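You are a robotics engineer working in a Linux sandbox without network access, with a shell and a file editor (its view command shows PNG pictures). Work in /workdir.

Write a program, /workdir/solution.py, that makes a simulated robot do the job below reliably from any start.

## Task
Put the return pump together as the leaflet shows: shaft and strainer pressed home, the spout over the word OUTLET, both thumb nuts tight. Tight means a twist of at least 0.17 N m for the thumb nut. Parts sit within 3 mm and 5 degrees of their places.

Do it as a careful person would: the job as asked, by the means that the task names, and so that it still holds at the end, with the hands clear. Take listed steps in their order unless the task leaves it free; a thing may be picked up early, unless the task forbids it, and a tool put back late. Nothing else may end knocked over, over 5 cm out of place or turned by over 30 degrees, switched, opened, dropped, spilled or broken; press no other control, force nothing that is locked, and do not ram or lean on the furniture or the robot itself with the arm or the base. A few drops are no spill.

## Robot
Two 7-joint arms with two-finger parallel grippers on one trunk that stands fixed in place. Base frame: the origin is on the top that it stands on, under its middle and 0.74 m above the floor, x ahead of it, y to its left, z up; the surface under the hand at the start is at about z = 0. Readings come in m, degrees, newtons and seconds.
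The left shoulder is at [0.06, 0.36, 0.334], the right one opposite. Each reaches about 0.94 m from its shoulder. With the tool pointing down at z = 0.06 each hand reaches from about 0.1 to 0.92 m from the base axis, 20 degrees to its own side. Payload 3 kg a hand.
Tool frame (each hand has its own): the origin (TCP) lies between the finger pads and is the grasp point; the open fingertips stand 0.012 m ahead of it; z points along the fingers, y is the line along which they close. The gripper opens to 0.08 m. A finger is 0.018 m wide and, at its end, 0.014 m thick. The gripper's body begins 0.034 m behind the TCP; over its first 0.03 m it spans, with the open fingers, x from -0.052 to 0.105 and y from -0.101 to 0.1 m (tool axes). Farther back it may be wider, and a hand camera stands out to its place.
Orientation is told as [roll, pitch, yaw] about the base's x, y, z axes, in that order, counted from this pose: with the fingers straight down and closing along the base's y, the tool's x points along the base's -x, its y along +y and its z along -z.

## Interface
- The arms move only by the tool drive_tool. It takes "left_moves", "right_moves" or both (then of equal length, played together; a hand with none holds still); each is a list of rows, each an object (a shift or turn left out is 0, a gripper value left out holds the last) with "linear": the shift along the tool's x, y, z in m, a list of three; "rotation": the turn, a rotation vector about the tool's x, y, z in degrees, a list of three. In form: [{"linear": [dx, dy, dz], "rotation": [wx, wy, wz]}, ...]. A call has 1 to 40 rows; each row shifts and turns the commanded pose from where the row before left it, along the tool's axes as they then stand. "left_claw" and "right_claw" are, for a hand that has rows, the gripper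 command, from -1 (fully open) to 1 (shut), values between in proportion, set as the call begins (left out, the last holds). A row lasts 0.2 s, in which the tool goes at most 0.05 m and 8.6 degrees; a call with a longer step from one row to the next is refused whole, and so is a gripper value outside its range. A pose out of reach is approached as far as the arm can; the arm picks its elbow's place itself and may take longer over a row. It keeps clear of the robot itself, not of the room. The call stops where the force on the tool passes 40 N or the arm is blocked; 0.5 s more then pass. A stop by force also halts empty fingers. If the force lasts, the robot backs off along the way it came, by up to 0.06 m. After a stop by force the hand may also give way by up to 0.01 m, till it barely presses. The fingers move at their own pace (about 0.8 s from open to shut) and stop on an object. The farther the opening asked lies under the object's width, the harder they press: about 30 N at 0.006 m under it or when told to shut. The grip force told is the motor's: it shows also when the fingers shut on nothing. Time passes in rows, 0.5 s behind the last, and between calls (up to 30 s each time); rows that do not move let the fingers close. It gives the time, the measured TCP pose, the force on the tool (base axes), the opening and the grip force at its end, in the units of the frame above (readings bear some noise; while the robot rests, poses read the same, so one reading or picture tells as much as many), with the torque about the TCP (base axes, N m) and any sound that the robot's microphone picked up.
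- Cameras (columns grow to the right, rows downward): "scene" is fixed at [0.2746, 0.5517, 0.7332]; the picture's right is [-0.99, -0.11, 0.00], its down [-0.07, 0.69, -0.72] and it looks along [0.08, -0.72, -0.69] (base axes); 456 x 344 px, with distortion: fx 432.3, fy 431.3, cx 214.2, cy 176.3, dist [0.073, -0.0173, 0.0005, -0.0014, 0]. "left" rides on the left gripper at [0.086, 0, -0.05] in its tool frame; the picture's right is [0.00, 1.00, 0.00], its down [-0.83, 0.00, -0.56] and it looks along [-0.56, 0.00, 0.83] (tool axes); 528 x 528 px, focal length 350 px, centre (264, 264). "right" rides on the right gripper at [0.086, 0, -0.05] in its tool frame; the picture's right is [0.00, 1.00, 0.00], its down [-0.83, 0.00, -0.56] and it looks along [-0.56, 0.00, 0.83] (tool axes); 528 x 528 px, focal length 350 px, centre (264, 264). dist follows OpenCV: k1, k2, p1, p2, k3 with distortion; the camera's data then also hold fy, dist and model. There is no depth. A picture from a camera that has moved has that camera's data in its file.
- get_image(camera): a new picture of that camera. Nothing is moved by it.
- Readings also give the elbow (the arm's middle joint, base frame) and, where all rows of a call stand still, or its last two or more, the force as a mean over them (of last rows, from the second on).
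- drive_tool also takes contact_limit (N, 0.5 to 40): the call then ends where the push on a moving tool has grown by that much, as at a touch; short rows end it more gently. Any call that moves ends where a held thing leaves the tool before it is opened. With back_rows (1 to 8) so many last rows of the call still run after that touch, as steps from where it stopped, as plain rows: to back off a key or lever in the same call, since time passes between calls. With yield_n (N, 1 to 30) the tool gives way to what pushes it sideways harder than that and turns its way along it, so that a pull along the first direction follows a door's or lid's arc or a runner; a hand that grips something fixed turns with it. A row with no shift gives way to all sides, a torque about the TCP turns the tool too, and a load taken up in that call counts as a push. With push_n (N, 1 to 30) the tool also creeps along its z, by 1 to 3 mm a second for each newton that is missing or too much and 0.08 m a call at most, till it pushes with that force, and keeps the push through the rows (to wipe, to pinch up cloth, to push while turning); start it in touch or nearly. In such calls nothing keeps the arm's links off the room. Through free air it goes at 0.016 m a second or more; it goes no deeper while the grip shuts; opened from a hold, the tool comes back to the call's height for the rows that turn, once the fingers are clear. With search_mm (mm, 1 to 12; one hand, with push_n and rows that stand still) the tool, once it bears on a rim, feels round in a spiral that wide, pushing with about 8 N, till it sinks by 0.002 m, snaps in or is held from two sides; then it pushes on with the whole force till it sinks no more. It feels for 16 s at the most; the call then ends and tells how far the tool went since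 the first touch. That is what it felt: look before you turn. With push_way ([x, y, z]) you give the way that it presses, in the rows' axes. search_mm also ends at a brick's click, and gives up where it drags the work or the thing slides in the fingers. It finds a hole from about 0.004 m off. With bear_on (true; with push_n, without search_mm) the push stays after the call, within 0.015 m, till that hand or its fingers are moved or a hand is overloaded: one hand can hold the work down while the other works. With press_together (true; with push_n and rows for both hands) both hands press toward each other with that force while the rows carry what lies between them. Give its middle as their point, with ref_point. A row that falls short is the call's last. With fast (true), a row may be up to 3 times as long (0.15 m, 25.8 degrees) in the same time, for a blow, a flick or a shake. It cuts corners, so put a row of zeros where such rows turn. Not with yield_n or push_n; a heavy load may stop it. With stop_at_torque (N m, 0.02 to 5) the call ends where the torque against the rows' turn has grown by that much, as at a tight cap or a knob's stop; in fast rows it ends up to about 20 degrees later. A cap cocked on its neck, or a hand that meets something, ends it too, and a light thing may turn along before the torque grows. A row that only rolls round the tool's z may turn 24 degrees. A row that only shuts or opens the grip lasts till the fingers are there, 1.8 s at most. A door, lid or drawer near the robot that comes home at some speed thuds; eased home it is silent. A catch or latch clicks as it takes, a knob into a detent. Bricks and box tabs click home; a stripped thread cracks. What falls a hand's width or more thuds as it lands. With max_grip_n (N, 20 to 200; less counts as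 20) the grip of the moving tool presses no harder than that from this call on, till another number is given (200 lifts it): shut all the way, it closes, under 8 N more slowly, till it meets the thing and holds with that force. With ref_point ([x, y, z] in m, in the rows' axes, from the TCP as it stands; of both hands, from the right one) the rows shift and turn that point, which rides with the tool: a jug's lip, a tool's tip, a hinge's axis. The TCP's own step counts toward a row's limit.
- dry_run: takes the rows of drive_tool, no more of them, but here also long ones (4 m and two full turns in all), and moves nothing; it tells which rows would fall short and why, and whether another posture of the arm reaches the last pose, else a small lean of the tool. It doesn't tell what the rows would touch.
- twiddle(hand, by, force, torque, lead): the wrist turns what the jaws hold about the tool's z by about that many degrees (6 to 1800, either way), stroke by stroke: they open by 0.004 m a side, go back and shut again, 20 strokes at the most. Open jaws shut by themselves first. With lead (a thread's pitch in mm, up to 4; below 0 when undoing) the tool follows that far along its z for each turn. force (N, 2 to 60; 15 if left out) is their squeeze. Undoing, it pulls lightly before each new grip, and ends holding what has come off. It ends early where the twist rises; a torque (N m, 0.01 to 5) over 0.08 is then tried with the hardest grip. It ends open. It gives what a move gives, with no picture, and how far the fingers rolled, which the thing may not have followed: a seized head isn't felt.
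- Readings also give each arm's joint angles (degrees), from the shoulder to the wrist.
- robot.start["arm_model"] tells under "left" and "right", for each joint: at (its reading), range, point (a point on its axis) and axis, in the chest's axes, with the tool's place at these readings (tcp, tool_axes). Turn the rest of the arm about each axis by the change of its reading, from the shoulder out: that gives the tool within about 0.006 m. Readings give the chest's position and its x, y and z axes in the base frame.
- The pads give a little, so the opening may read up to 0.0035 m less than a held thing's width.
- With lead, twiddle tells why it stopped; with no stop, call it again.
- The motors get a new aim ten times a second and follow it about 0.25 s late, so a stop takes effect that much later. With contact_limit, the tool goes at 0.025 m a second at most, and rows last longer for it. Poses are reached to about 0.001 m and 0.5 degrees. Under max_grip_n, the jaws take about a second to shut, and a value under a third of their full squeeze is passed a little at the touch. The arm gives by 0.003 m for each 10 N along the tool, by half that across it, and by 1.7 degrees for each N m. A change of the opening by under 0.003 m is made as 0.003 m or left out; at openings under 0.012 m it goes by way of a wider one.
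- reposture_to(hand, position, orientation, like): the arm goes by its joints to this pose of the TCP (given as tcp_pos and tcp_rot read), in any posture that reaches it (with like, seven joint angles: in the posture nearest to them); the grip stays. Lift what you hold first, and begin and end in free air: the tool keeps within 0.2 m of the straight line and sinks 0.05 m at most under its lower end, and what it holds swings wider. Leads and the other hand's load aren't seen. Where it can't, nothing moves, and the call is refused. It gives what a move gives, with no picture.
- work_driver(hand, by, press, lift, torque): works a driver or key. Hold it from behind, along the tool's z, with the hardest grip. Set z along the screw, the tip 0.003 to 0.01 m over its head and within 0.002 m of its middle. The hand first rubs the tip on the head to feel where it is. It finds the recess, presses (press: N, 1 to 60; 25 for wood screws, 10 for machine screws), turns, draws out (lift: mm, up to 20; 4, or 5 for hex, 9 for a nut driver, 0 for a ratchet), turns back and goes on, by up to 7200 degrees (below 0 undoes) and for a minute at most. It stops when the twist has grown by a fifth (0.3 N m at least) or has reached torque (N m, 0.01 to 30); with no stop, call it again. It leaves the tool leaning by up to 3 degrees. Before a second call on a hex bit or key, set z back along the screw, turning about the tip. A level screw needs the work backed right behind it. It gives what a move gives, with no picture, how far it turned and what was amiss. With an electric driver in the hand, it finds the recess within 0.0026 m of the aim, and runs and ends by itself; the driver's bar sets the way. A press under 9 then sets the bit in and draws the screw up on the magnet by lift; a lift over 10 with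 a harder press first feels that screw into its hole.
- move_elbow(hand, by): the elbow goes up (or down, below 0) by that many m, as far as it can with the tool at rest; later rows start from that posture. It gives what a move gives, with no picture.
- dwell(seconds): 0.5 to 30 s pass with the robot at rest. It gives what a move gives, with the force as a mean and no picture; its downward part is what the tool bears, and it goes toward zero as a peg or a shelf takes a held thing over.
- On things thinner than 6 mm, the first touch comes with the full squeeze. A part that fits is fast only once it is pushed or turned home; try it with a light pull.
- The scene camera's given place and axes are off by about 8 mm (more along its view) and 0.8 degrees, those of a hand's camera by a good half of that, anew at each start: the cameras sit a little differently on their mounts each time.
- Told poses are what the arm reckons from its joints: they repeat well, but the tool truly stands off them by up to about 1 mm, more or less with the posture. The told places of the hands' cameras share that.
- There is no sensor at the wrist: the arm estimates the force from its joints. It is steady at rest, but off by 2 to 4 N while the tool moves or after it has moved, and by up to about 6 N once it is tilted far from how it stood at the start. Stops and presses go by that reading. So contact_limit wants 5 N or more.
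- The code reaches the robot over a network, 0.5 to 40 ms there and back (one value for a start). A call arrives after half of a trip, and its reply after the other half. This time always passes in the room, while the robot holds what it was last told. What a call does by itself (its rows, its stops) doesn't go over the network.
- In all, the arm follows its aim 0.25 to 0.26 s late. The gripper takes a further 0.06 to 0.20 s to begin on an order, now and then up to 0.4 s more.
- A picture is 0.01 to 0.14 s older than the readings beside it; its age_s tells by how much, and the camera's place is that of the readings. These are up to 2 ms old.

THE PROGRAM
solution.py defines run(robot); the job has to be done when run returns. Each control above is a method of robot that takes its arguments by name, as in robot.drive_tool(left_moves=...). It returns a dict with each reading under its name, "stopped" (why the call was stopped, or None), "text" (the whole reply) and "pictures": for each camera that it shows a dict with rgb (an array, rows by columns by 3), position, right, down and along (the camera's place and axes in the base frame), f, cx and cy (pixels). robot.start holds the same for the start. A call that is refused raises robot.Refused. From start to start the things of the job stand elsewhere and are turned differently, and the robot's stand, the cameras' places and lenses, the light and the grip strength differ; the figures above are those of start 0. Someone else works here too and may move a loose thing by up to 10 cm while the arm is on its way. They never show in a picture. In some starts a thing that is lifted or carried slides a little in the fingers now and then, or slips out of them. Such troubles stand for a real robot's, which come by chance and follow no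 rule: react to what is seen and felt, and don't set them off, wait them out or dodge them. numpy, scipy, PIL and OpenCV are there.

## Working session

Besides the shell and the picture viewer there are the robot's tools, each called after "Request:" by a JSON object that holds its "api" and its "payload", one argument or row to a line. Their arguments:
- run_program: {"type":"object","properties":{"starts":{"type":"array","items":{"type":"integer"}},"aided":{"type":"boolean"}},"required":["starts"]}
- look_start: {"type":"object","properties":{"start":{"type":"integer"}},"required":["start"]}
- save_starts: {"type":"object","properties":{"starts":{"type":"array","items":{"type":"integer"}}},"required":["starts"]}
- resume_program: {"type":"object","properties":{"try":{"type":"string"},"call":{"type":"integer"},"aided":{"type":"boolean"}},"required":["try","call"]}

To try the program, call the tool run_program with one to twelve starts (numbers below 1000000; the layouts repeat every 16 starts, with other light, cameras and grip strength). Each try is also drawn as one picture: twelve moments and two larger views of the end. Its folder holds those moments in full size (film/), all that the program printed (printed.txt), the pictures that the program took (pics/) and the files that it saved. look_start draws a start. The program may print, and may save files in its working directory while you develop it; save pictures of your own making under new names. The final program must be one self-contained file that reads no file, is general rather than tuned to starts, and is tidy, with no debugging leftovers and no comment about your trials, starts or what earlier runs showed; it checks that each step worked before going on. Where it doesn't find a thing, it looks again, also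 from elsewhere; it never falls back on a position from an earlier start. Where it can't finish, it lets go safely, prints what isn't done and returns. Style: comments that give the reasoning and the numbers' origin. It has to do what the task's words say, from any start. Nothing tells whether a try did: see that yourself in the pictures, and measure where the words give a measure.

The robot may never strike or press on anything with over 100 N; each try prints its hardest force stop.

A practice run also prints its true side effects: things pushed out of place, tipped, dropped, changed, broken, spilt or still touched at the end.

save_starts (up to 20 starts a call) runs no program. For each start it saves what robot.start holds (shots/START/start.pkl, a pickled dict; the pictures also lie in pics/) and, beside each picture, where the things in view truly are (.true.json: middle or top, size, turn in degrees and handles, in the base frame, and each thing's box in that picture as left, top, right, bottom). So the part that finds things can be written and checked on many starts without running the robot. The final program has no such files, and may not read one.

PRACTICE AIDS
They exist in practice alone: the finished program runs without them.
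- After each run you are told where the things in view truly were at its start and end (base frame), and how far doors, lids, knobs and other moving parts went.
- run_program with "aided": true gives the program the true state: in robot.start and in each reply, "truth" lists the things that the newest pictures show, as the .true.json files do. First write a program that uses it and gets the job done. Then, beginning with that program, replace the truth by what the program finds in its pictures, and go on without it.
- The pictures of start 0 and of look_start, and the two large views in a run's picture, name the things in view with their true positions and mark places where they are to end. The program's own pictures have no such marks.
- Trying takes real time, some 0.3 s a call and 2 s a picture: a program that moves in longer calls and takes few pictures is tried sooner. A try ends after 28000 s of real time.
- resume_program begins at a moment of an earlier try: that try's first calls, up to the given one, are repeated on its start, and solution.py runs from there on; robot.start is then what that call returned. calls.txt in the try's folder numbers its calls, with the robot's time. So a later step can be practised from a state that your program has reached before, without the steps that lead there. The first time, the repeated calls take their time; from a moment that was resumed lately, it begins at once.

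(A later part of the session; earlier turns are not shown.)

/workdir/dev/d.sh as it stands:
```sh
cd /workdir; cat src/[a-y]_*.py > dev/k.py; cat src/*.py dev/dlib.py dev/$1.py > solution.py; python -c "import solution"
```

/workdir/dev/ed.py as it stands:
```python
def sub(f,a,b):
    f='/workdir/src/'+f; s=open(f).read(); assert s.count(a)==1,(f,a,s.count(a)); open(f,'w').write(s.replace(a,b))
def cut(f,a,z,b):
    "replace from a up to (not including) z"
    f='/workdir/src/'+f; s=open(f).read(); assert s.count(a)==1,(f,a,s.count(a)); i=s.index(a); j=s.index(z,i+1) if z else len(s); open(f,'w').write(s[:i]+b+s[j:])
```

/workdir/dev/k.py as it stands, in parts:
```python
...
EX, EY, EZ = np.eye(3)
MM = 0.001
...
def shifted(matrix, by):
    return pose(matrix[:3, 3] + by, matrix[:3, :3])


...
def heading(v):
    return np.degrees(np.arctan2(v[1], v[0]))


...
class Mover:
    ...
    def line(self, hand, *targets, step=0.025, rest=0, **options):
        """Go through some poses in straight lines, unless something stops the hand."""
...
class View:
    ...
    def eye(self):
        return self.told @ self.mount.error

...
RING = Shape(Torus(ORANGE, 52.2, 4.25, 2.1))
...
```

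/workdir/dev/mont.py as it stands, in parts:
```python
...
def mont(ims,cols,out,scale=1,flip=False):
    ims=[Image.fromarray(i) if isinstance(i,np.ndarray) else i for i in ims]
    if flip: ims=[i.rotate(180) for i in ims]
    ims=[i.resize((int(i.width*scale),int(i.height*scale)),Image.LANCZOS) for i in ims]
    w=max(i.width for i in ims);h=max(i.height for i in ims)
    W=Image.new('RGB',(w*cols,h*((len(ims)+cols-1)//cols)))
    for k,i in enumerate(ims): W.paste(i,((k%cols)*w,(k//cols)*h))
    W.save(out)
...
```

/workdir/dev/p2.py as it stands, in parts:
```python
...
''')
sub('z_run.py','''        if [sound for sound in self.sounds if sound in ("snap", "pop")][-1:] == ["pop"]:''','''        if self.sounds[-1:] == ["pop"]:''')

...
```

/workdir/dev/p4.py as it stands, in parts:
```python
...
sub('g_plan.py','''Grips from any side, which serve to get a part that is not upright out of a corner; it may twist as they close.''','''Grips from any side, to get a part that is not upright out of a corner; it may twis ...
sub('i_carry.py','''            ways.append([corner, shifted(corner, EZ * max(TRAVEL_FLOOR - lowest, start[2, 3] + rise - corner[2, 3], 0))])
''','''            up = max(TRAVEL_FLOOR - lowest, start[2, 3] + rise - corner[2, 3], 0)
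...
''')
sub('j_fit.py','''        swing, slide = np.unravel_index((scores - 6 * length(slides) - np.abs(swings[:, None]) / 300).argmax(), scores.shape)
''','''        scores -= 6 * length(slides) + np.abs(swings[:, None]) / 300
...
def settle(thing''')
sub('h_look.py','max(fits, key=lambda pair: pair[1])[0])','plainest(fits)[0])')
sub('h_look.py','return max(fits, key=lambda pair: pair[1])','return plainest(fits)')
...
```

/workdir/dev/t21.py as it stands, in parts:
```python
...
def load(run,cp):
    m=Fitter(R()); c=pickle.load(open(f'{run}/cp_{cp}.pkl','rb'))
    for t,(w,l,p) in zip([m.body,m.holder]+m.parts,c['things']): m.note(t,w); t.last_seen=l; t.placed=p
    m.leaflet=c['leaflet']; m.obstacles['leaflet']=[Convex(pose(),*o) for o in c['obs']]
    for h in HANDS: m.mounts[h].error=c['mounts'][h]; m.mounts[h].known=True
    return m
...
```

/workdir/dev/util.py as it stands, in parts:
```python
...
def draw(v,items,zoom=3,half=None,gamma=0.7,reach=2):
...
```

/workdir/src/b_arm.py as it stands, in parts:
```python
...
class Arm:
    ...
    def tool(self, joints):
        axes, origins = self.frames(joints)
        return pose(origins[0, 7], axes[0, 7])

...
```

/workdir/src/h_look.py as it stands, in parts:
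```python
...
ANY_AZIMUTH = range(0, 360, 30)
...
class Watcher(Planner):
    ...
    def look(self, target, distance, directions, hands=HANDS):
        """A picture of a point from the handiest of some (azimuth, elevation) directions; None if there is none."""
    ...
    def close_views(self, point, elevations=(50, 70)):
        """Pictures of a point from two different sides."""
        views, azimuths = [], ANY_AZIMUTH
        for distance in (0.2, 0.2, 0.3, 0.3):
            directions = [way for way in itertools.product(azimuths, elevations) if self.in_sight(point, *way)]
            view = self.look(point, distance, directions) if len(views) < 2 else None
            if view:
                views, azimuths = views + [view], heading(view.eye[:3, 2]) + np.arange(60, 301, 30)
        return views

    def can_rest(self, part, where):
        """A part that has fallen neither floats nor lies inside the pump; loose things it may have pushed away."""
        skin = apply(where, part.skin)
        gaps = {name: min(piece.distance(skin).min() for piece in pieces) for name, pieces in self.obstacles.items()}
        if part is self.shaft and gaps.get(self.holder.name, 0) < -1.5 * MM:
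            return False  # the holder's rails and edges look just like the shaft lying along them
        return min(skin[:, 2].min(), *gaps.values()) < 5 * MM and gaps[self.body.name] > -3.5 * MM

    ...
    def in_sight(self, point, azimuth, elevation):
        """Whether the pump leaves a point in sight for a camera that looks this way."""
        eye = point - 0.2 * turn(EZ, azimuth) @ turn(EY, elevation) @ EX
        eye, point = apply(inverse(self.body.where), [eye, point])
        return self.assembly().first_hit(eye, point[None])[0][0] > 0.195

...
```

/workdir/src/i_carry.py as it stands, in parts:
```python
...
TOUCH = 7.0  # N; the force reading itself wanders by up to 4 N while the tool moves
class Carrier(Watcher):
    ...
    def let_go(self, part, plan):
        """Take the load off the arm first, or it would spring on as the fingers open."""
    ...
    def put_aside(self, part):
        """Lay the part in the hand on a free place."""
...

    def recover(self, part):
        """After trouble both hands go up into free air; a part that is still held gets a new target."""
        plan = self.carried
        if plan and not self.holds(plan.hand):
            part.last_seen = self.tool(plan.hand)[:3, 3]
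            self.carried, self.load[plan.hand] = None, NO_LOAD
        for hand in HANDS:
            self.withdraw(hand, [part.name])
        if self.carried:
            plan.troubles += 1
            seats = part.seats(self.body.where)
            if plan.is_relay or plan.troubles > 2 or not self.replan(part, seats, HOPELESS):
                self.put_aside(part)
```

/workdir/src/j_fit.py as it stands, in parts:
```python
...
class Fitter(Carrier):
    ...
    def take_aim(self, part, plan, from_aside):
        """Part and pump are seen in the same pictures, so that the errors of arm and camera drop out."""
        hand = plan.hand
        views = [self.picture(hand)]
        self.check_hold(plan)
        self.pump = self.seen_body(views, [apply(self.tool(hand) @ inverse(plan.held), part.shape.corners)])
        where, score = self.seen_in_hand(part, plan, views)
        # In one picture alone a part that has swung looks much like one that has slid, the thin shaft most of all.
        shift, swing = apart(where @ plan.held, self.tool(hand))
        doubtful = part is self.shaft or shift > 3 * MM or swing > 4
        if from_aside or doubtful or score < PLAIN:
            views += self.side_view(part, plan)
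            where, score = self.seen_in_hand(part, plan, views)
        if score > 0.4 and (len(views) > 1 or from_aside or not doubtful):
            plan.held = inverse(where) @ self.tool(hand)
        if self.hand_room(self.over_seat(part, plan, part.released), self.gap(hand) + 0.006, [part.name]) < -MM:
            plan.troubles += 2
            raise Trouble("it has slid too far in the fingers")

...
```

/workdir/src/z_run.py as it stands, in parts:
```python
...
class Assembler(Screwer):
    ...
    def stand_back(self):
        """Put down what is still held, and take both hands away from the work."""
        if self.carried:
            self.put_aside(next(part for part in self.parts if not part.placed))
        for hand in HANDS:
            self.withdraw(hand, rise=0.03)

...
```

```bash
cd /workdir/dev; python - <<'E'
from ed import *
cut('h_look.py','''        """Pictures of a point from two different sides."""''','\n    def can_rest','''        """Pictures of a point from two different sides; in a corner, from wherever a camera gets to."""
        views, azimuths = [], ANY_AZIMUTH
        anyhow = (*elevations, 35, 90)
        for distance, heights in [(0.2, elevations)] * 2 + [(0.3, elevations)] * 2 + [(0.3, anyhow), (0.4, anyhow)]:
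            directions = [way for way in itertools.product(azimuths, heights) if self.in_sight(point, *way)]
            view = self.look(point, distance, directions) if len(views) < 2 else None
            if view:
                views, azimuths = views + [view], heading(view.eye[:3, 2]) + np.arange(60, 301, 30)
        return views
''')
sub('i_carry.py','''    def recover(self, part):''','''    def lower_anywhere(self, part):
        """The last resort for a part that cannot be carried off: straight down until it rests on something."""
        hand = self.carried.hand
        self.line(hand, shifted(self.tool(hand), -EZ * self.tool(hand)[2, 3]), step=3 * MM, contact_limit=TOUCH)
        self.let_go(part, self.carried)

    def recover(self, part):''')
sub('z_run.py','''            self.put_aside(next(part for part in self.parts if not part.placed))
''','''            part = next(part for part in self.parts if not part.placed)
            try:
                self.put_aside(part)
            except Trouble:
                if self.carried:
                    self.lower_anywhere(part)
''')
sub('j_fit.py','''        doubtful = part is self.shaft or shift > 3 * MM or swing > 4
''','''        doubtful = part is self.shaft or shift > 3 * MM or swing > 4
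''')
E
sed -i 's/def event(s,\*a): s.events=getattr(s,.events.,\[\])+\[(s.n,len(s.shots))/def event(s,*a): s.events=getattr(s,"events",[])+[(s.n,len(getattr(s,"shots",[])))/' dlib.py; cat x5.py; cat lg.sh; sh d.sh x5; grep -n "blocked" ../runs/053_start2[134]/log.txt | cut -c1-200 | head; cat ../runs/052_start21/printed.txt ../runs/052_start24/printed.txt | head -20
```

```text
def run(robot):
    m=D(robot)
    for work in (m.assemble,m.stand_back):
        try: work()
        except Exception as e: m.log(traceback.format_exc()); print('FAILED',repr(e))
    m.log('END',m.left_undone(),'cpu',round(time.process_time())); print(m.left_undone() or 'done'); m.dump()
# compact log: lg.sh RUN [from-regex] [n] [width]
grep -v -E "^[0-9]+ [0-9]+ +(run|press|enter) |^ +(File|[~^]|self\.|m\.|return|raise|for )" runs/$1/log.txt | sed -e 's/np.float64//; s/array//; s/  */ /g; s/first thumb nut/nut1/; s/second thumb nut/nut2/; s/ tilt/ t/g; s/true-est/err/' | awk -v p="${2:-CHECKPOINT look}" '$0~p{f=1} f' | head -${3:-200} | cut -c1-${4:-170}
../runs/053_start21/log.txt:493:750 1106     !  left [ 275.1 -254.6   22.5] F ('inst', [-0.6, -1.8, -0.8]) T 0.32 gap 0.054 stopped in row 21 (left hand): the arm was blocked; the commanded pose is no
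strainer: the fingers did not get hold of it
strainer: the fingers did not get hold of it
The pump is assembled.
strainer: the fingers did not get hold of it
The pump is assembled.
```

Request:
{"api": "run_program", "payload": {
  "starts": [26,27,28,29,30,31,32,33,34,35,36,37],
  "aided": true
}}

```text
start 26: the program ran to its end; ended at 2339 s after 1529 calls; force stops 0; side effects: none; picture: runs/055_start26/film.png
truly, at the start (base frame, m): orange seal ring middle [0.268, 0.167, 0.021], turned -70.0 degrees; blue pump cover middle [0.362, -0.246, 0.021], turned 170.0 degrees; ceramic shaft middle [0.236, 0.254, 0.051], turned -70.0 degrees; thumb nut middle [0.235, -0.33, 0.013], turned 140.0 degrees; thumb nut middle [0.256, -0.389, 0.013], turned -138.0 degrees; intake strainer middle [0.237, -0.255, 0.018], turned 132.0 degrees; leaflet middle [0.563, 0.057, 0.133], turned -81.0 degrees
truly, at the end (base frame, m): blue pump cover middle [0.274, -0.02, 0.109], turned -90.0 degrees; thumb nut middle [0.29, -0.066, 0.111], turned 72.0 degrees; thumb nut middle [0.29, 0.026, 0.111], turned 67.0 degrees; intake strainer middle [0.29, -0.02, 0.138], turned 45.0 degrees; leaflet middle [0.563, 0.057, 0.133], turned -81.0 degrees; pump parts holder middle [0.256, 0.2, 0.014], turned -70.0 degrees
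cover: the left hand did not arrive: stopped in row 5 (left hand): the held thing left the tool; the commanded pose is now the measured one
second thumb nut: the right hand did not arrive: stopped in row 9 (right hand): the held thing left the tool; the commanded pose is now the measured one
second thumb nut: the second thumb nut was not found
second thumb nut: the second thumb nut was not found
done

start 27: the program ran to its end; ended at 1437 s after 939 calls; force stops 0; side effects: none; picture: runs/055_start27/film.png
truly, at the start (base frame, m): impeller middle [0.468, -0.223, 0.033], turned -6.0 degrees; orange seal ring middle [0.246, 0.218, 0.021], turned -79.0 degrees; blue pump cover middle [0.063, -0.153, 0.021], turned 85.0 degrees; ceramic shaft middle [0.228, 0.309, 0.051], turned -79.0 degrees; thumb nut middle [0.265, -0.286, 0.013], turned -90.0 degrees; intake strainer middle [0.23, -0.519, 0.018], turned 178.0 degrees; leaflet middle [0.642, -0.2, 0.133], turned -94.0 degrees
truly, at the end (base frame, m): impeller middle [0.29, -0.12, 0.074], turned -25.0 degrees; blue pump cover middle [0.275, -0.12, 0.109], turned -90.0 degrees; ceramic shaft middle [0.29, -0.12, 0.071], turned -18.0 degrees; thumb nut middle [0.29, -0.166, 0.111], turned -156.0 degrees; thumb nut middle [0.29, -0.074, 0.111], turned 43.0 degrees; intake strainer middle [0.291, -0.121, 0.138], turned 21.0 degrees; leaflet middle [0.642, -0.2, 0.133], turned -94.0 degrees; pump parts holder middle [0.239, 0.252, 0.014], turned -79.0 degrees
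strainer: the right hand did not arrive: stopped in row 8 (right hand): the arm was blocked (arm near the robot's body); the commanded pose is now the measured one
done

start 28: the program ran to its end; ended at 1297 s after 904 calls; force stops 0; side effects: none; picture: runs/055_start28/film.png
truly, at the start (base frame, m): impeller middle [0.121, 0.223, 0.033], turned 70.0 degrees; orange seal ring middle [0.256, 0.188, 0.021], turned -124.0 degrees; blue pump cover middle [0.236, -0.506, 0.021], turned -141.0 degrees; ceramic shaft middle [0.308, 0.265, 0.051], turned -124.0 degrees; thumb nut middle [0.176, 0.056, 0.013], turned 164.0 degrees; thumb nut middle [0.279, -0.16, 0.013], turned -127.0 degrees; intake strainer middle [0.125, -0.114, 0.018], turned -16.0 degrees; leaflet middle [0.557, 0.056, 0.133], turned -111.0 degrees
truly, at the end (base frame, m): blue pump cover middle [0.275, -0.02, 0.109], turned -90.0 degrees; thumb nut middle [0.29, 0.026, 0.111], turned 50.0 degrees; thumb nut middle [0.29, -0.066, 0.111], turned 156.0 degrees; intake strainer middle [0.291, -0.02, 0.138], turned 21.0 degrees; leaflet middle [0.557, 0.056, 0.133], turned -111.0 degrees; pump parts holder middle [0.275, 0.217, 0.014], turned -124.0 degrees
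done

start 29: the program ran to its end; ended at 445 s after 266 calls; force stops 0; side effects: none; picture: runs/055_start29/film.png
truly, at the start (base frame, m): impeller middle [0.258, 0.355, 0.033], turned 124.0 degrees; orange seal ring middle [0.184, 0.492, 0.021], turned -129.0 degrees; blue pump cover middle [0.251, -0.29, 0.021], turned -99.0 degrees; ceramic shaft middle [0.242, 0.565, 0.051], turned -129.0 degrees; thumb nut middle [0.415, 0.064, 0.013], turned 104.0 degrees; intake strainer middle [0.375, -0.112, 0.018], turned 34.0 degrees; leaflet middle [0.591, 0.268, 0.133], turned -97.0 degrees
truly, at the end (base frame, m): impeller middle [0.29, 0.18, 0.074], turned 74.0 degrees; orange seal ring middle [0.29, 0.179, 0.086], turned -149.0 degrees; blue pump cover middle [0.251, -0.29, 0.021], turned -99.0 degrees; ceramic shaft middle [0.29, 0.18, 0.071], turned 159.0 degrees; thumb nut middle [0.415, 0.064, 0.013], turned 104.0 degrees; intake strainer middle [0.375, -0.112, 0.018], turned 34.0 degrees; leaflet middle [0.591, 0.268, 0.133], turned -97.0 degrees; pump parts holder middle [0.204, 0.519, 0.014], turned -129.0 degrees
seal ring: it does not go onto its seat
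seal ring: there is no place to put it down
seal ring: there is no place to put it down
seal ring: there is no place to put it down
seal ring: there is no place to put it down
seal ring: there is no place to put it down
seal ring: there is no place to put it down
seal ring: there is no place to put it down
seal ring: there is no place to put it down
seal ring: there is no place to put it down
seal ring: there is no place to put it down
FAILED Trouble('the seal ring could not be fitted')
['seal ring not fitted', 'cover not fitted', 'first thumb nut not fitted', 'second thumb nut not fitted', 'strainer not fitted', 'first thumb nut not tight', 'second thumb nut not tight']

start 30: the program ran to its end; ended at 1305 s after 902 calls; force stops 0; side effects: none; picture: runs/055_start30/film.png
truly, at the start (base frame, m): impeller middle [0.215, -0.104, 0.033], turned -82.0 degrees; orange seal ring middle [0.216, 0.179, 0.021], turned -57.0 degrees; blue pump cover middle [0.394, -0.188, 0.021], turned 44.0 degrees; ceramic shaft middle [0.166, 0.257, 0.051], turned -57.0 degrees; thumb nut middle [0.397, -0.052, 0.013], turned -42.0 degrees; thumb nut middle [0.131, -0.233, 0.013], turned -83.0 degrees; intake strainer middle [0.266, -0.349, 0.018], turned -121.0 degrees; leaflet middle [0.608, -0.14, 0.133], turned -92.0 degrees
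truly, at the end (base frame, m): blue pump cover middle [0.274, -0.02, 0.109], turned -90.0 degrees; thumb nut middle [0.29, 0.026, 0.111], turned 52.0 degrees; thumb nut middle [0.29, -0.066, 0.111], turned -93.0 degrees; intake strainer middle [0.291, -0.02, 0.138], turned 20.0 degrees; pump parts holder middle [0.198, 0.209, 0.014], turned -57.0 degrees; leaflet middle [0.608, -0.14, 0.133], turned -92.0 degrees
done

start 31: the program ran to its end; ended at 1191 s after 802 calls; force stops 0; side effects: none; picture: runs/055_start31/film.png
truly, at the start (base frame, m): impeller middle [0.108, 0.229, 0.033], turned 89.0 degrees; orange seal ring middle [0.33, 0.409, 0.021], turned -111.0 degrees; blue pump cover middle [0.408, 0.198, 0.021], turned -141.0 degrees; thumb nut middle [0.25, -0.091, 0.013], turned 24.0 degrees; thumb nut middle [0.142, 0.134, 0.013], turned 65.0 degrees; intake strainer middle [0.371, -0.389, 0.018], turned 16.0 degrees; leaflet middle [0.65, 0.1, 0.133], turned -101.0 degrees
truly, at the end (base frame, m): orange seal ring middle [0.291, 0.08, 0.086], turned -147.0 degrees; blue pump cover middle [0.274, 0.08, 0.109], turned -90.0 degrees; thumb nut middle [0.29, 0.126, 0.111], turned 69.0 degrees; thumb nut middle [0.29, 0.034, 0.111], turned -110.0 degrees; intake strainer middle [0.29, 0.08, 0.138], turned -32.0 degrees; leaflet middle [0.65, 0.1, 0.133], turned -101.0 degrees; pump parts holder middle [0.343, 0.442, 0.014], turned -111.0 degrees
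done

start 32: the program ran to its end; ended at 1274 s after 871 calls; force stops 0; side effects: none; picture: runs/055_start32/film.png
truly, at the start (base frame, m): impeller middle [0.296, 0.043, 0.033], turned -42.0 degrees; orange seal ring middle [0.145, 0.077, 0.021], turned -74.0 degrees; blue pump cover middle [0.142, -0.193, 0.021], turned 61.0 degrees; thumb nut middle [0.285, -0.353, 0.013], turned 62.0 degrees; thumb nut middle [0.237, -0.427, 0.013], turned 158.0 degrees; intake strainer middle [0.447, -0.345, 0.018], turned 138.0 degrees; leaflet middle [0.577, -0.038, 0.133], turned -106.0 degrees
truly, at the end (base frame, m): orange seal ring middle [0.29, -0.12, 0.086], turned -59.0 degrees; blue pump cover middle [0.274, -0.121, 0.109], turned -90.0 degrees; thumb nut middle [0.29, -0.166, 0.111], turned -132.0 degrees; thumb nut middle [0.29, -0.074, 0.111], turned 69.0 degrees; intake strainer middle [0.29, -0.121, 0.138], turned 45.0 degrees; leaflet middle [0.577, -0.038, 0.133], turned -106.0 degrees; pump parts holder middle [0.135, 0.11, 0.014], turned -74.0 degrees
done

start 33: the program ran to its end; ended at 1253 s after 865 calls; force stops 0; side effects: none; picture: runs/055_start33/film.png
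truly, at the start (base frame, m): impeller middle [0.459, 0.158, 0.033], turned 159.0 degrees; orange seal ring middle [0.12, 0.164, 0.021], turned -106.0 degrees; blue pump cover middle [0.392, -0.161, 0.021], turned 116.0 degrees; ceramic shaft middle [0.146, 0.254, 0.051], turned -106.0 degrees; thumb nut middle [0.248, -0.341, 0.013], turned 43.0 degrees; thumb nut middle [0.398, -0.494, 0.013], turned -46.0 degrees; intake strainer middle [0.224, -0.225, 0.018], turned 157.0 degrees; leaflet middle [0.578, -0.157, 0.133], turned -91.0 degrees
truly, at the end (base frame, m): blue pump cover middle [0.274, -0.021, 0.109], turned -90.0 degrees; thumb nut middle [0.29, -0.066, 0.111], turned -129.0 degrees; thumb nut middle [0.29, 0.026, 0.111], turned 68.0 degrees; intake strainer middle [0.29, -0.021, 0.138], turned 40.0 degrees; leaflet middle [0.578, -0.157, 0.133], turned -91.0 degrees; pump parts holder middle [0.13, 0.198, 0.014], turned -106.0 degrees
done

start 34: the program ran to its end; ended at 1106 s after 769 calls; force stops 0; side effects: none; picture: runs/055_start34/film.png
truly, at the start (base frame, m): impeller middle [0.207, 0.318, 0.033], turned 159.0 degrees; orange seal ring middle [0.353, 0.368, 0.021], turned -109.0 degrees; blue pump cover middle [0.215, -0.241, 0.021], turned 131.0 degrees; ceramic shaft middle [0.384, 0.456, 0.051], turned -109.0 degrees; thumb nut middle [0.24, -0.003, 0.013], turned 83.0 degrees; thumb nut middle [0.084, -0.039, 0.013], turned 64.0 degrees; intake strainer middle [0.373, -0.023, 0.018], turned 35.0 degrees; leaflet middle [0.62, 0.069, 0.133], turned -95.0 degrees; pump parts holder middle [0.365, 0.401, 0.014], turned -109.0 degrees
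truly, at the end (base frame, m): orange seal ring middle [0.29, 0.181, 0.086], turned -150.0 degrees; blue pump cover middle [0.274, 0.18, 0.109], turned -90.0 degrees; thumb nut middle [0.29, 0.134, 0.111], turned -154.0 degrees; thumb nut middle [0.29, 0.226, 0.111], turned -129.0 degrees; intake strainer middle [0.29, 0.18, 0.138], turned -31.0 degrees; pump parts holder middle [0.364, 0.401, 0.014], turned -109.0 degrees; leaflet middle [0.62, 0.069, 0.133], turned -95.0 degrees
done

start 35: the program ran to its end; ended at 720 s after 497 calls; force stops 0; side effects: none; picture: runs/055_start35/film.png
truly, at the start (base frame, m): impeller middle [0.294, 0.348, 0.033], turned -131.0 degrees; blue pump cover middle [0.294, -0.034, 0.021], turned 11.0 degrees; thumb nut middle [0.369, -0.19, 0.013], turned 103.0 degrees; thumb nut middle [0.27, -0.142, 0.013], turned 19.0 degrees; intake strainer middle [0.191, -0.249, 0.018], turned 74.0 degrees
truly, at the end (base frame, m): impeller middle [0.29, 0.18, 0.079], turned -163.0 degrees; orange seal ring middle [0.153, 0.472, 0.021], turned -116.0 degrees; blue pump cover middle [0.294, -0.034, 0.021], turned 11.0 degrees; ceramic shaft middle [0.29, 0.18, 0.071], turned 140.0 degrees; thumb nut middle [0.27, -0.142, 0.013], turned 19.0 degrees; intake strainer middle [0.191, -0.249, 0.018], turned 74.0 degrees; leaflet middle [0.512, 0.311, 0.133], turned -85.0 degrees; pump parts holder middle [0.168, 0.503, 0.014], turned -116.0 degrees
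impeller: it does not show on its seat
impeller: it does not show on its seat
impeller: it does not show on its seat
impeller: it does not show on its seat
impeller: it does not show on its seat
impeller: it does not show on its seat
impeller: it does not show on its seat
impeller: it does not show on its seat
impeller: it does not show on its seat
impeller: it does not show on its seat
impeller: it does not show on its seat
FAILED Trouble('the impeller could not be fitted')
['impeller not fitted', 'seal ring not fitted', 'cover not fitted', 'first thumb nut not fitted', 'second thumb nut not fitted', 'strainer not fitted', 'first thumb nut not tight', 'second thumb nut not tight']

start 36: the program ran to its end; ended at 1249 s after 861 calls; force stops 0; side effects: none; picture: runs/055_start36/film.png
truly, at the start (base frame, m): impeller middle [0.221, 0.069, 0.033], turned -158.0 degrees; orange seal ring middle [0.128, 0.135, 0.021], turned -83.0 degrees; blue pump cover middle [0.144, -0.094, 0.021], turned 12.0 degrees; thumb nut middle [0.203, -0.211, 0.013], turned 101.0 degrees; thumb nut middle [0.216, -0.279, 0.013], turned 35.0 degrees; intake strainer middle [0.35, -0.423, 0.018], turned 14.0 degrees; leaflet middle [0.65, -0.04, 0.133], turned -82.0 degrees
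truly, at the end (base frame, m): impeller middle [0.29, -0.12, 0.076], turned 137.0 degrees; orange seal ring middle [0.289, -0.12, 0.086], turned -1.0 degrees; blue pump cover middle [0.274, -0.121, 0.109], turned -90.0 degrees; ceramic shaft middle [0.29, -0.12, 0.071], turned -43.0 degrees; thumb nut middle [0.29, -0.166, 0.111], turned -137.0 degrees; thumb nut middle [0.29, -0.074, 0.111], turned 50.0 degrees; intake strainer middle [0.29, -0.121, 0.138], turned -29.0 degrees; leaflet middle [0.65, -0.04, 0.133], turned -82.0 degrees; pump parts holder middle [0.124, 0.17, 0.014], turned -83.0 degrees
done

start 37: the program ran to its end; ended at 1189 s after 817 calls; force stops 0; side effects: none; picture: runs/055_start37/film.png
truly, at the start (base frame, m): impeller middle [0.353, 0.256, 0.033], turned 103.0 degrees; blue pump cover middle [0.437, -0.024, 0.021], turned -79.0 degrees; thumb nut middle [0.168, 0.04, 0.013], turned 136.0 degrees; thumb nut middle [0.36, -0.229, 0.013], turned 160.0 degrees; intake strainer middle [0.281, -0.266, 0.018], turned 120.0 degrees; leaflet middle [0.62, -0.053, 0.133], turned -93.0 degrees; pump parts holder middle [0.212, 0.355, 0.014], turned -85.0 degrees
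truly, at the end (base frame, m): blue pump cover middle [0.274, 0.029, 0.109], turned -90.0 degrees; thumb nut middle [0.29, 0.076, 0.111], turned 60.0 degrees; thumb nut middle [0.29, -0.016, 0.111], turned -135.0 degrees; intake strainer middle [0.291, 0.029, 0.138], turned 30.0 degrees; leaflet middle [0.62, -0.053, 0.133], turned -93.0 degrees; pump parts holder middle [0.212, 0.355, 0.014], turned -85.0 degrees
done
```

```bash
cd /workdir; sh dev/lg.sh 055_start29 "PLAN seal" 40 230; echo; grep -n "enter" runs/055_start29/log.txt | tail -14 | cut -c1-230
```

```text
201 334 PLAN seal ring [183.4 492.4 20.3] ((6.1), 'left', 'tilt', 45, 'camera up', 'w', 5, '', '', ([290.2, 179.8, 113.1]))
203 348 LEG right 2 from [ 26. 7. 0. 130. 12. 33. -28.] to [-15. -0. 0. 128. 8. 45. -19.] got [ 4. -0. -18. 129. 8. 45. -19.] other [-148. -15. -2. 125. -0. 70. 1.]
210 361 refit seal ring 0.99 est [183.2 492.2 20.4] t 0.0 | err [-0.2 -0.2 0.6] t 0 z [0.019, 0.023] shot 27
214 364 refit seal ring 0.99 est [183.3 492. 20.6] t 0.0 | err [-0.3 0. 0.4] t 0 z [0.019, 0.023] shot 28
216 370 shut left 0.0036 [198.1 514. 29.6]
219 373 TAKE gap 0.0036
228 383 inhand 1 0.65 est [292.6 178.9 135.3] t 5.3 | err [ 0.4 0.1 -2.3] t 15 z [0.124, 0.142] moved(tool) [ 4.2 0.4 -7.5] [ 0.1 -5.3 0.1] pump [-0.2 0.2 -0.2] shot 29
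238 399 inhand 2 0.73 est [292.9 179. 136.3] t 0.3 | err [ 0.1 -0. -3.3] t 15 z [0.124, 0.142] moved(tool) [ 4.8 0.6 -8. ] [ 0. -0.2 0. ] pump [-0.2 0.2 -0.2] shot 30
240 403 ! enter left [311.1 196. 121.7] F ('inst', [1.8, 0.3, 1.2]) T 0.36 gap 0.0036 stopped in row 12 (left hand): the force on the tool changed by as much as was asked; the 
241 404 ENTER False aside [0. 0.] F [0. 0. 0.] level 120.3 off [ 1.2 -0. ]
243 405 inhand 1 0.72 est [291.4 180.6 127.1] t 1.3 | err [-0.4 -0.6 -4.1] t 14 z [0.114, 0.132] moved(tool) [ 0.4 0.5 -0.3] [ 0.1 -1.2 0.1] pump [-0.2 0.3 -0.2] shot 31
253 422 inhand 2 0.7 est [291.3 180.5 126.7] t 1.6 | err [-0.3 -0.5 -3.7] t 14 z [0.114, 0.132] moved(tool) [0.4 0.6 0.1] [ 0.1 -1.4 0.1] pump [-0.2 0.3 -0.2] shot 32
255 425 ! enter left [309.6 195.4 121.7] F ('inst', [1.7, 0.3, -0.2]) T 0.26 gap 0.0036 stopped in row 6 (left hand): the force on the tool changed by as much as was asked; the c 
256 426 ENTER False aside [0. 0.] F [0. 0. 0.] level 120.6 off [-0.2 -0.1]
257 427 TROUBLE seal ring it does not go onto its seat ['mount']
257 427 TROUBLE(rec) seal ring there is no place to put it down ['put_aside']
257 427 TROUBLE(rec) seal ring there is no place to put it down ['put_aside']
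257 427 TROUBLE(rec) seal ring there is no place to put it down ['put_aside']
257 427 TROUBLE(rec) seal ring there is no place to put it down ['put_aside']
257 427 TROUBLE(rec) seal ring there is no place to put it down ['put_aside']
257 427 TROUBLE(rec) seal ring there is no place to put it down ['put_aside']
257 427 TROUBLE(rec) seal ring there is no place to put it down ['put_aside']
257 427 TROUBLE(rec) seal ring there is no place to put it down ['put_aside']
257 427 TROUBLE(rec) seal ring there is no place to put it down ['put_aside']
257 427 TROUBLE(rec) seal ring there is no place to put it down ['put_aside']
257 427 Traceback (most recent call last):
 try: work()
 super().fit_part(part); s.checkpoint(str(s.parts.index(part)))
<run_path>.Trouble: the seal ring could not be fitted

258 438 ! left [309.6 195.6 121.5] F ('inst', [1.2, 0.3, 0.2]) T 0.32 gap 0.0036 stopped in row 3 (left hand): the force on the tool changed by as much as was asked; the c 
266 445 END ['seal ring not fitted', 'cover not fitted', 'nut1 not fitted', 'nut2 not fitted', 'strainer not fitted', 'first thumb nut not tight', 'second thumb nut not tight'] cpu 68

22:125 219      enter left [293.5 174.9 132.3] F ('inst', [2.1, 1.0, 1.7]) T 0.43 gap 0.0048   
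23:126 222      enter left [292.8 174.  121.7] F [2.03, 1.07, 1.16] T 0.28 gap 0.0048   
46:170 284      enter right [289.8 179.8 187.6] F ('inst', [-0.5, -1.2, -0.2]) T 0.07 gap 0.0375   
47:171 286      enter right [290.  180.5 178.6] F [-0.2, 0.31, 0.56] T -0.19 gap 0.0375   
48:172 287      enter right [290.  180.5 178.6] F ('inst', [-0.3, 0.4, 0.5]) T -0.2 gap 0.0375   
49:173 289      enter right [290.  180.7 173.4] F [0.4, -0.88, 5.91] T -0.04 gap 0.0375   
50:174 291      enter right [289.8 180.6 173. ] F [0.23, -0.52, 6.54] T -0.04 gap 0.0375   
51:175 292      enter right [290.3 180.5 171.6] F [-0.37, -0.42, 6.73] T -0.09 gap 0.0375   
85:239 400      enter left [310.7 196.3 135.8] F ('inst', [1.9, 0.8, -0.5]) T 0.34 gap 0.0036   
86:240 403     ! enter left [311.1 196.  121.7] F ('inst', [1.8, 0.3, 1.2]) T 0.36 gap 0.0036 stopped in row 12 (left hand): the force on the tool changed by as much as was asked; the   
87:241 404      enter left [311.1 196.  121.7] F [1.93, 0.26, 1.1] T 0.36 gap 0.0036   
91:254 423      enter left [309.  195.9 125.4] F ('inst', [1.6, 0.4, -1.0]) T 0.39 gap 0.0036   
92:255 425     ! enter left [309.6 195.4 121.7] F ('inst', [1.7, 0.3, -0.2]) T 0.26 gap 0.0036 stopped in row 6 (left hand): the force on the tool changed by as much as was asked; the c  
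93:256 426      enter left [309.5 195.4 121.7] F [1.68, 0.12, -0.55] T 0.25 gap 0.0036   
```

```bash
cd /workdir; awk '/PLAN impeller/{f=1} f' runs/055_start35/log.txt | head -75 | sed -e 's/np.float64//; s/array//; s/  */ /g' | cut -c1-200
```

```text
141 236 PLAN impeller [294.2 348.1 32.6] ((1.3), 'right', 'tilt', 15, 'camera down', 'w', 38, '', '', ([288. , 180. , 43.2]))
143 243 LEG left 2 from [-17. 6. 1. 157. -23. 85. -3.] to [-62. -1. 1. 146. -15. 80. -2.] got [-39. -1. -22. 146. -16. 80. -2.] other [-91. -15. -3. 125. -1. 70. 1.]
151 258 refit impeller 0.67 est [291. 348.9 32.8] tilt 0.0 | true-est [ 3. -0.9 0.2] tilt 0 z [0.0, 0.066] shot 23
151 258 refit seal ring 0.82 est [150.3 472.4 20.4] tilt 0.0 | true-est [ 2.7 -0.4 0.6] tilt 0 z [0.019, 0.023] shot 23
155 260 refit impeller 0.64 est [290.9 349.1 33.2] tilt 0.0 | true-est [ 3.1 -1.1 -0.2] tilt 0 z [0.0, 0.066] shot 24
157 267 shut right 0.0372 [291.7 348.2 64.8]
160 270 TAKE gap 0.0372
168 277 inhand 1 0.67 est [287. 178.9 157.3] tilt 0.2 | true-est [ 2. 0.1 -1.3] tilt 0 z [0.123, 0.19] moved(tool) [ 0.7 1.1 -1.1] [ 0. 0.3 -0. ] pump [-0. -0.1 0.2] shot 25
169 279 enter right [289. 180.2 187.7] F ('inst', [-0.4, -0.4, 0.8]) T -0.13 gap 0.0372 
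170 281 enter right [288.6 180.1 179. ] F [-2.7, -1.16, 0.28] T -0.06 gap 0.0372 
171 282 enter right [289.8 180.8 178.7] F ('inst', [-3.1, -1.4, -0.3]) T -0.04 gap 0.0372 
172 284 ! enter right [289.3 181.4 173.2] F ('inst', [-2.7, -1.4, 0.9]) T 0.06 gap 0.0372 stopped in row 8 (right hand): the force on the tool changed by as much as was asked; the 
173 285 enter right [289.3 181.4 173.2] F [-2.69, -1.31, 0.81] T 0.07 gap 0.0372 
174 286 enter right [289.3 181.4 173.2] F [-2.76, -1.39, 3.08] T 0.07 gap 0.0372 
175 288 enter right [289.3 181.4 173.2] F [-2.98, -1.71, 5.28] T 0.06 gap 0.0372 
176 289 enter right [289.3 181.5 173.2] F [-3.25, -2.18, 7.23] T 0.06 gap 0.0372 
177 290 enter right [289.4 181.8 173.2] F [-3.5, -2.41, 9.07] T 0.08 gap 0.0372 
178 292 enter right [289.7 182.1 173.3] F [-3.81, -2.37, 10.14] T 0.03 gap 0.0372 
179 293 enter right [289.5 181.7 172.8] F [-3.74, -1.33, 11.51] T -0.03 gap 0.0372 
180 294 enter right [289.7 182.1 172.5] F [-4.67, -2.3, 12.66] T -0.13 gap 0.0372 
181 296 enter right [289.8 182.1 170.8] F [-4.35, -1.63, 13.59] T -0.01 gap 0.0372 
181 296 ENTER True aside [0. 0.] F [-1.6 -0.5 13.3] level 107.2 off [0.7 1.6]
182 298 press right [289.7 182. 168.3] F [-2.79, -0.78, 18.43] T -0.03 gap 0.0372 
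183 300 press right [290.4 183.3 166.6] F [-4.55, -1.15, 23.51] T -0.08 gap 0.0372 
184 302 press right [290.1 183.3 163.3] F [-2.11, -0.39, 21.37] T 0.01 gap 0.0372 
185 304 press right [290.5 183.4 160.5] F [-3.26, -0.37, 22.02] T -0.04 gap 0.0372 
186 306 press right [290.3 183.4 157.3] F [-3.23, -0.63, 21.73] T 0.03 gap 0.0372 
187 308 press right [290.3 183.1 153.9] F [-3.27, 0.48, 21.53] T -0.02 gap 0.0372 
188 310 press right [290.2 183.1 150.9] F [-2.87, -1.65, 21.15] T -0.11 gap 0.0372 
189 311 press right [290.2 183.1 147.9] F [-3.62, -1.2, 23.2] T -0.05 gap 0.0372 
190 313 press right [289.6 182.5 142.8] F [-2.8, 0.03, 19.92] T 0.01 gap 0.0363 
191 315 press right [289.8 182.9 140.9] F [-5.0, -2.65, 24.73] T -0.07 gap 0.036 
192 317 press right [289.7 182.9 138.3] F [-4.21, -2.15, 25.28] T 0.08 gap 0.036 
193 319 press right [289.6 182.8 136.1] F [-4.17, -1.76, 23.89] T -0.03 gap 0.036 
194 321 press right [289.4 182.7 132.5] F [-4.07, -3.62, 23.04] T -0.04 gap 0.036 
195 322 press right [289.6 182.8 129.1] F [-5.38, -4.08, 22.6] T 0.05 gap 0.036 
196 324 press right [289.6 182.4 126.5] F [-5.59, -3.7, 23.37] T 0.06 gap 0.036 
197 326 press right [289.6 182.2 123.1] F [-2.93, -2.75, 23.93] T -0.04 gap 0.036 
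198 328 press right [289.8 182.6 120.7] F [-4.34, -3.25, 24.59] T -0.06 gap 0.036 
199 330 press right [289.8 182.4 117.5] F [-4.94, -3.61, 24.09] T 0.04 gap 0.036 
200 332 press right [289.5 182.3 114.7] F [-3.7, -4.14, 22.68] T 0.05 gap 0.036 
201 333 press right [289.3 182.1 114.2] F [-2.15, -3.57, 22.46] T -0.01 gap 0.036 
202 334 press right [289.5 182.2 112.7] F [-2.42, -2.62, 23.69] T 0.08 gap 0.036 
203 336 press right [289.2 182. 112.1] F [-1.09, -2.58, 23.58] T 0.07 gap 0.036 
204 337 press right [289.4 181.7 111. ] F [-2.99, -0.62, 23.38] T -0.01 gap 0.036 
205 338 press right [289.3 181.9 109.8] F [-2.75, -2.08, 22.38] T 0.03 gap 0.036 
206 340 press right [289.4 182. 108.9] F [-2.64, -1.83, 22.49] T 0.0 gap 0.036 
207 341 press right [289.5 181.8 107.5] F [-3.37, -2.97, 22.61] T -0.01 gap 0.036 
208 342 press right [289.5 181.9 106.8] F [-1.81, -3.43, 22.03] T -0.09 gap 0.036 
209 344 press right [289.5 181.9 105.2] F [-2.66, -2.69, 21.5] T -0.03 gap 0.036 
209 344 PRESS True level 41.6
210 347 ! right [289.5 181.8 105.2] F ('inst', [0.2, -1.9, 2.1]) T 0.06 gap 0.036 pop 
211 348 ! right [289.5 181.8 105.1] F [0.29, -2.16, 1.87] T 0.05 gap 0.0471 snap 
214 350 onpump impeller 1 0.26 [ 0.2 0. -1.1] est [288.1 179.7 74.1] tilt 0.1 | true-est [1.9 0.3 4.9] tilt 1 z [0.045, 0.112] shot 26
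217 352 onpump impeller 2 0.27 [ 0.1 0.1 -1.3] est [288.3 179.6 73.9] tilt 0.5 | true-est [1.7 0.4 5.1] tilt 1 z [0.045, 0.112] shot 27
221 356 onpump impeller 3 0.97 [0.3 0.5 4.4] est [288.2 180.1 79.6] tilt 0.9 | true-est [ 1.8 -0.1 -0.6] tilt 1 z [0.045, 0.112] shot 28
221 356 TROUBLE impeller it does not show on its seat ['confirm']
224 359 onpump impeller 1 0.98 [ 0.1 -0.2 0.4] est [287.5 179.9 76.5] tilt 0.6 | true-est [2.5 0.1 2.5] tilt 1 z [0.045, 0.112] shot 29
230 364 onpump impeller 2 0.99 [ 0.4 0.5 -0.4] est [288.3 180. 79.8] tilt 0.9 | true-est [ 1.7 0. -0.8] tilt 1 z [0.045, 0.112] shot 31
235 379 ! right [288.1 181.2 124.1] F ('inst', [-2.1, -0.4, 3.1]) T 0.03 gap 0.0124 stopped in row 8 (right hand): the force on the tool changed by as much as was asked; the 
236 380 press right [288. 181.1 124.1] F [-2.02, -0.33, 2.88] T 0.03 gap 0.0124 
237 381 press right [288.1 181.2 124.1] F [-2.0, -1.1, 4.6] T 0.02 gap 0.0121 
238 382 press right [288.1 181.3 124.1] F [-2.44, -2.04, 6.85] T 0.02 gap 0.0121 
239 384 press right [288.2 181.5 124.1] F [-2.85, -2.92, 9.03] T 0.02 gap 0.0121 
239 384 PRESS False level 46.5
242 387 onpump impeller 1 0.96 [-0.6 -0.4 3.4] est [287.4 180.8 78.5] tilt 0.5 | true-est [ 2.6 -0.8 0.5] tilt 1 z [0.045, 0.112] shot 33
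245 389 onpump impeller 2 0.97 [-0.2 0. 3.8] est [287.7 180.5 79. ] tilt 0.7 | true-est [ 2.3 -0.5 -0. ] tilt 1 z [0.045, 0.112] shot 34
248 392 onpump impeller 3 0.98 [0.2 1. 4.5] est [288.4 180.2 79.7] tilt 1.2 | true-est [ 1.6 -0.2 -0.7] tilt 1 z [0.045, 0.112] shot 35
248 392 TROUBLE impeller it does not show on its seat ['confirm']
251 395 onpump impeller 1 0.99 [ 0.1 -0.2 0.4] est [287.5 179.9 76.5] tilt 0.6 | true-est [2.5 0.1 2.5] tilt 1 z [0.045, 0.112] shot 36
257 400 onpump impeller 2 0.97 [ 0.4 0.4 -0.3] est [288.3 180. 79.9] tilt 0.8 | true-est [ 1.7 0. -0.9] tilt 1 z [0.045, 0.112] shot 38
263 416 ! right [288.1 180.8 124.1] F ('inst', [-0.4, -0.3, 3.4]) T 0.08 gap 0.0124 stopped in row 8 (right hand): the force on the tool changed by as much as was asked; the 
264 417 press right [288.2 180.8 124.1] F [-0.37, -0.26, 3.13] T 0.08 gap 0.0124 
265 418 press right [288.2 180.8 124. ] F [-0.94, 0.04, 5.27] T 0.07 gap 0.0124 
266 420 press right [288.3 181. 124. ] F [-1.29, -0.85, 7.66] T 0.08 gap 0.0124 
```

```bash
cd /workdir/dev; cat > t49.py <<'E'
from t21 import *
from PIL import Image
run='../runs/055_start29'
S=pickle.load(open(run+'/shots.pkl','rb')); E=pickle.load(open(run+'/events.pkl','rb'))
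m=load(run,'1'); ims=[]
for e in E:
    if e[2]=='inhand' and e[3]=='seal ring' and e[6]==2:
        n,ns,_,name,prior,w,nv,pump=e[:8]
        for s in S[ns-2:ns]:
            v=view(m,s); ims.append(draw(v,[(RING,w)],400,half=130 if s[0]=='left' else 60))
        print([t for t in S[ns-1][2]['truth'] if 'ring' in t['name']])
mont(ims,4,'../pics/m.png')
E
python t49.py; cd ..; awk '/PLAN impeller/{f=1} f' runs/055_start36/log.txt | grep -v " enter " | head -42 | sed -e 's/np.float64//; s/array//; s/  */ /g' | cut -c1-150 | tail -22
```

```text
[{'name': 'orange seal ring', 'centre': [0.293, 0.179, 0.133], 'size': [0.057, 0.057, 0.004], 'yaw': -145.0, 'tilt': 15, 'foot_top_z': [0.124, 0.142]}]
[{'name': 'orange seal ring', 'centre': [0.291, 0.18, 0.123], 'size': [0.057, 0.057, 0.004], 'yaw': -145.0, 'tilt': 14, 'foot_top_z': [0.114, 0.132]}]
190 314 press left [ 289.5 -121.1 113.9] F [-2.21, 3.51, 16.09] T -0.12 gap 0.036 
191 316 press left [ 289.5 -120.6 113. ] F [-3.2, 1.46, 14.7] T -0.16 gap 0.036 
192 317 press left [ 289.4 -121. 111.7] F [-0.93, 4.87, 13.38] T -0.09 gap 0.036 
193 318 press left [ 289.5 -120.5 110.5] F [0.09, 1.22, 14.51] T -0.07 gap 0.036 
194 320 press left [ 289.2 -120.6 109.3] F [0.16, 2.07, 14.0] T 0.0 gap 0.036 
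195 321 press left [ 289.4 -120.6 108.8] F [-1.59, 2.14, 14.31] T -0.14 gap 0.036 
196 322 press left [ 289.4 -120.5 107.5] F [-1.92, 1.34, 14.53] T -0.22 gap 0.036 
197 324 press left [ 289.4 -121. 106.3] F [-2.08, 3.1, 15.59] T -0.15 gap 0.036 
197 324 PRESS True level 42.6
202 328 onpump impeller 1 0.97 [0.2 0.3 0.9] est [ 290.8 -120.7 75.4] tilt 0.9 | true-est [-0.8 0.7 0.6] tilt 1 z [0.042, 0.109] shot 26
202 328 CHECKPOINT 1 cpu 54
202 328 PLAN seal ring [128.1 135. 20.2] ((3.4), 'right', 'tilt', 15, 'camera up', 'w', 5, '', '', ([ 291. , -120.2, 112.7]))
204 341 LEG left 2 from [ 22. 8. 8. 138. -21. 50. -49.] to [-11. 2. 4. 147. -15. 57. -35.] got [ 2. 2. -10. 147. -14. 57. -36.] other [-92. -15. -3. 1
213 357 refit seal ring 1.0 est [129.3 134.7 20.3] tilt 0.0 | true-est [-1.3 0.3 0.7] tilt 0 z [0.019, 0.023] shot 27
217 360 refit seal ring 1.0 est [129.4 134.8 20.3] tilt 0.0 | true-est [-1.4 0.2 0.7] tilt 0 z [0.019, 0.023] shot 28
219 365 shut right 0.0049 [134.5 108.5 26.9]
222 369 TAKE gap 0.0049
230 376 inhand 1 0.89 est [ 292. -120.2 126.3] tilt 0.4 | true-est [-1. 0.2 1.7] tilt 0 z [0.126, 0.13] moved(tool) [ 0.1 -1.3 0.5] [-0. -0.1 -0. ] pu
234 382 ENTER True aside [0. 0.] F [ 0.4 -0.1 -0.4] level 112.9 off [0.1 0.2]
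239 385 onpump seal ring 1 0.97 [ 0.3 -0.7 0.4] est [ 290.3 -120.5 86.1] tilt 0.3 | true-est [-1.3 0.5 -0.1] tilt 0 z [0.084, 0.088] shot 30
239 385 CHECKPOINT 2 cpu 64
239 385 PLAN cover [144. -93.3 20.7] ((0.8), 'left', 'tilt', 15, 'camera up', 'w', 29, '', '', ([ 291. , -120.2, 87.7]))
```

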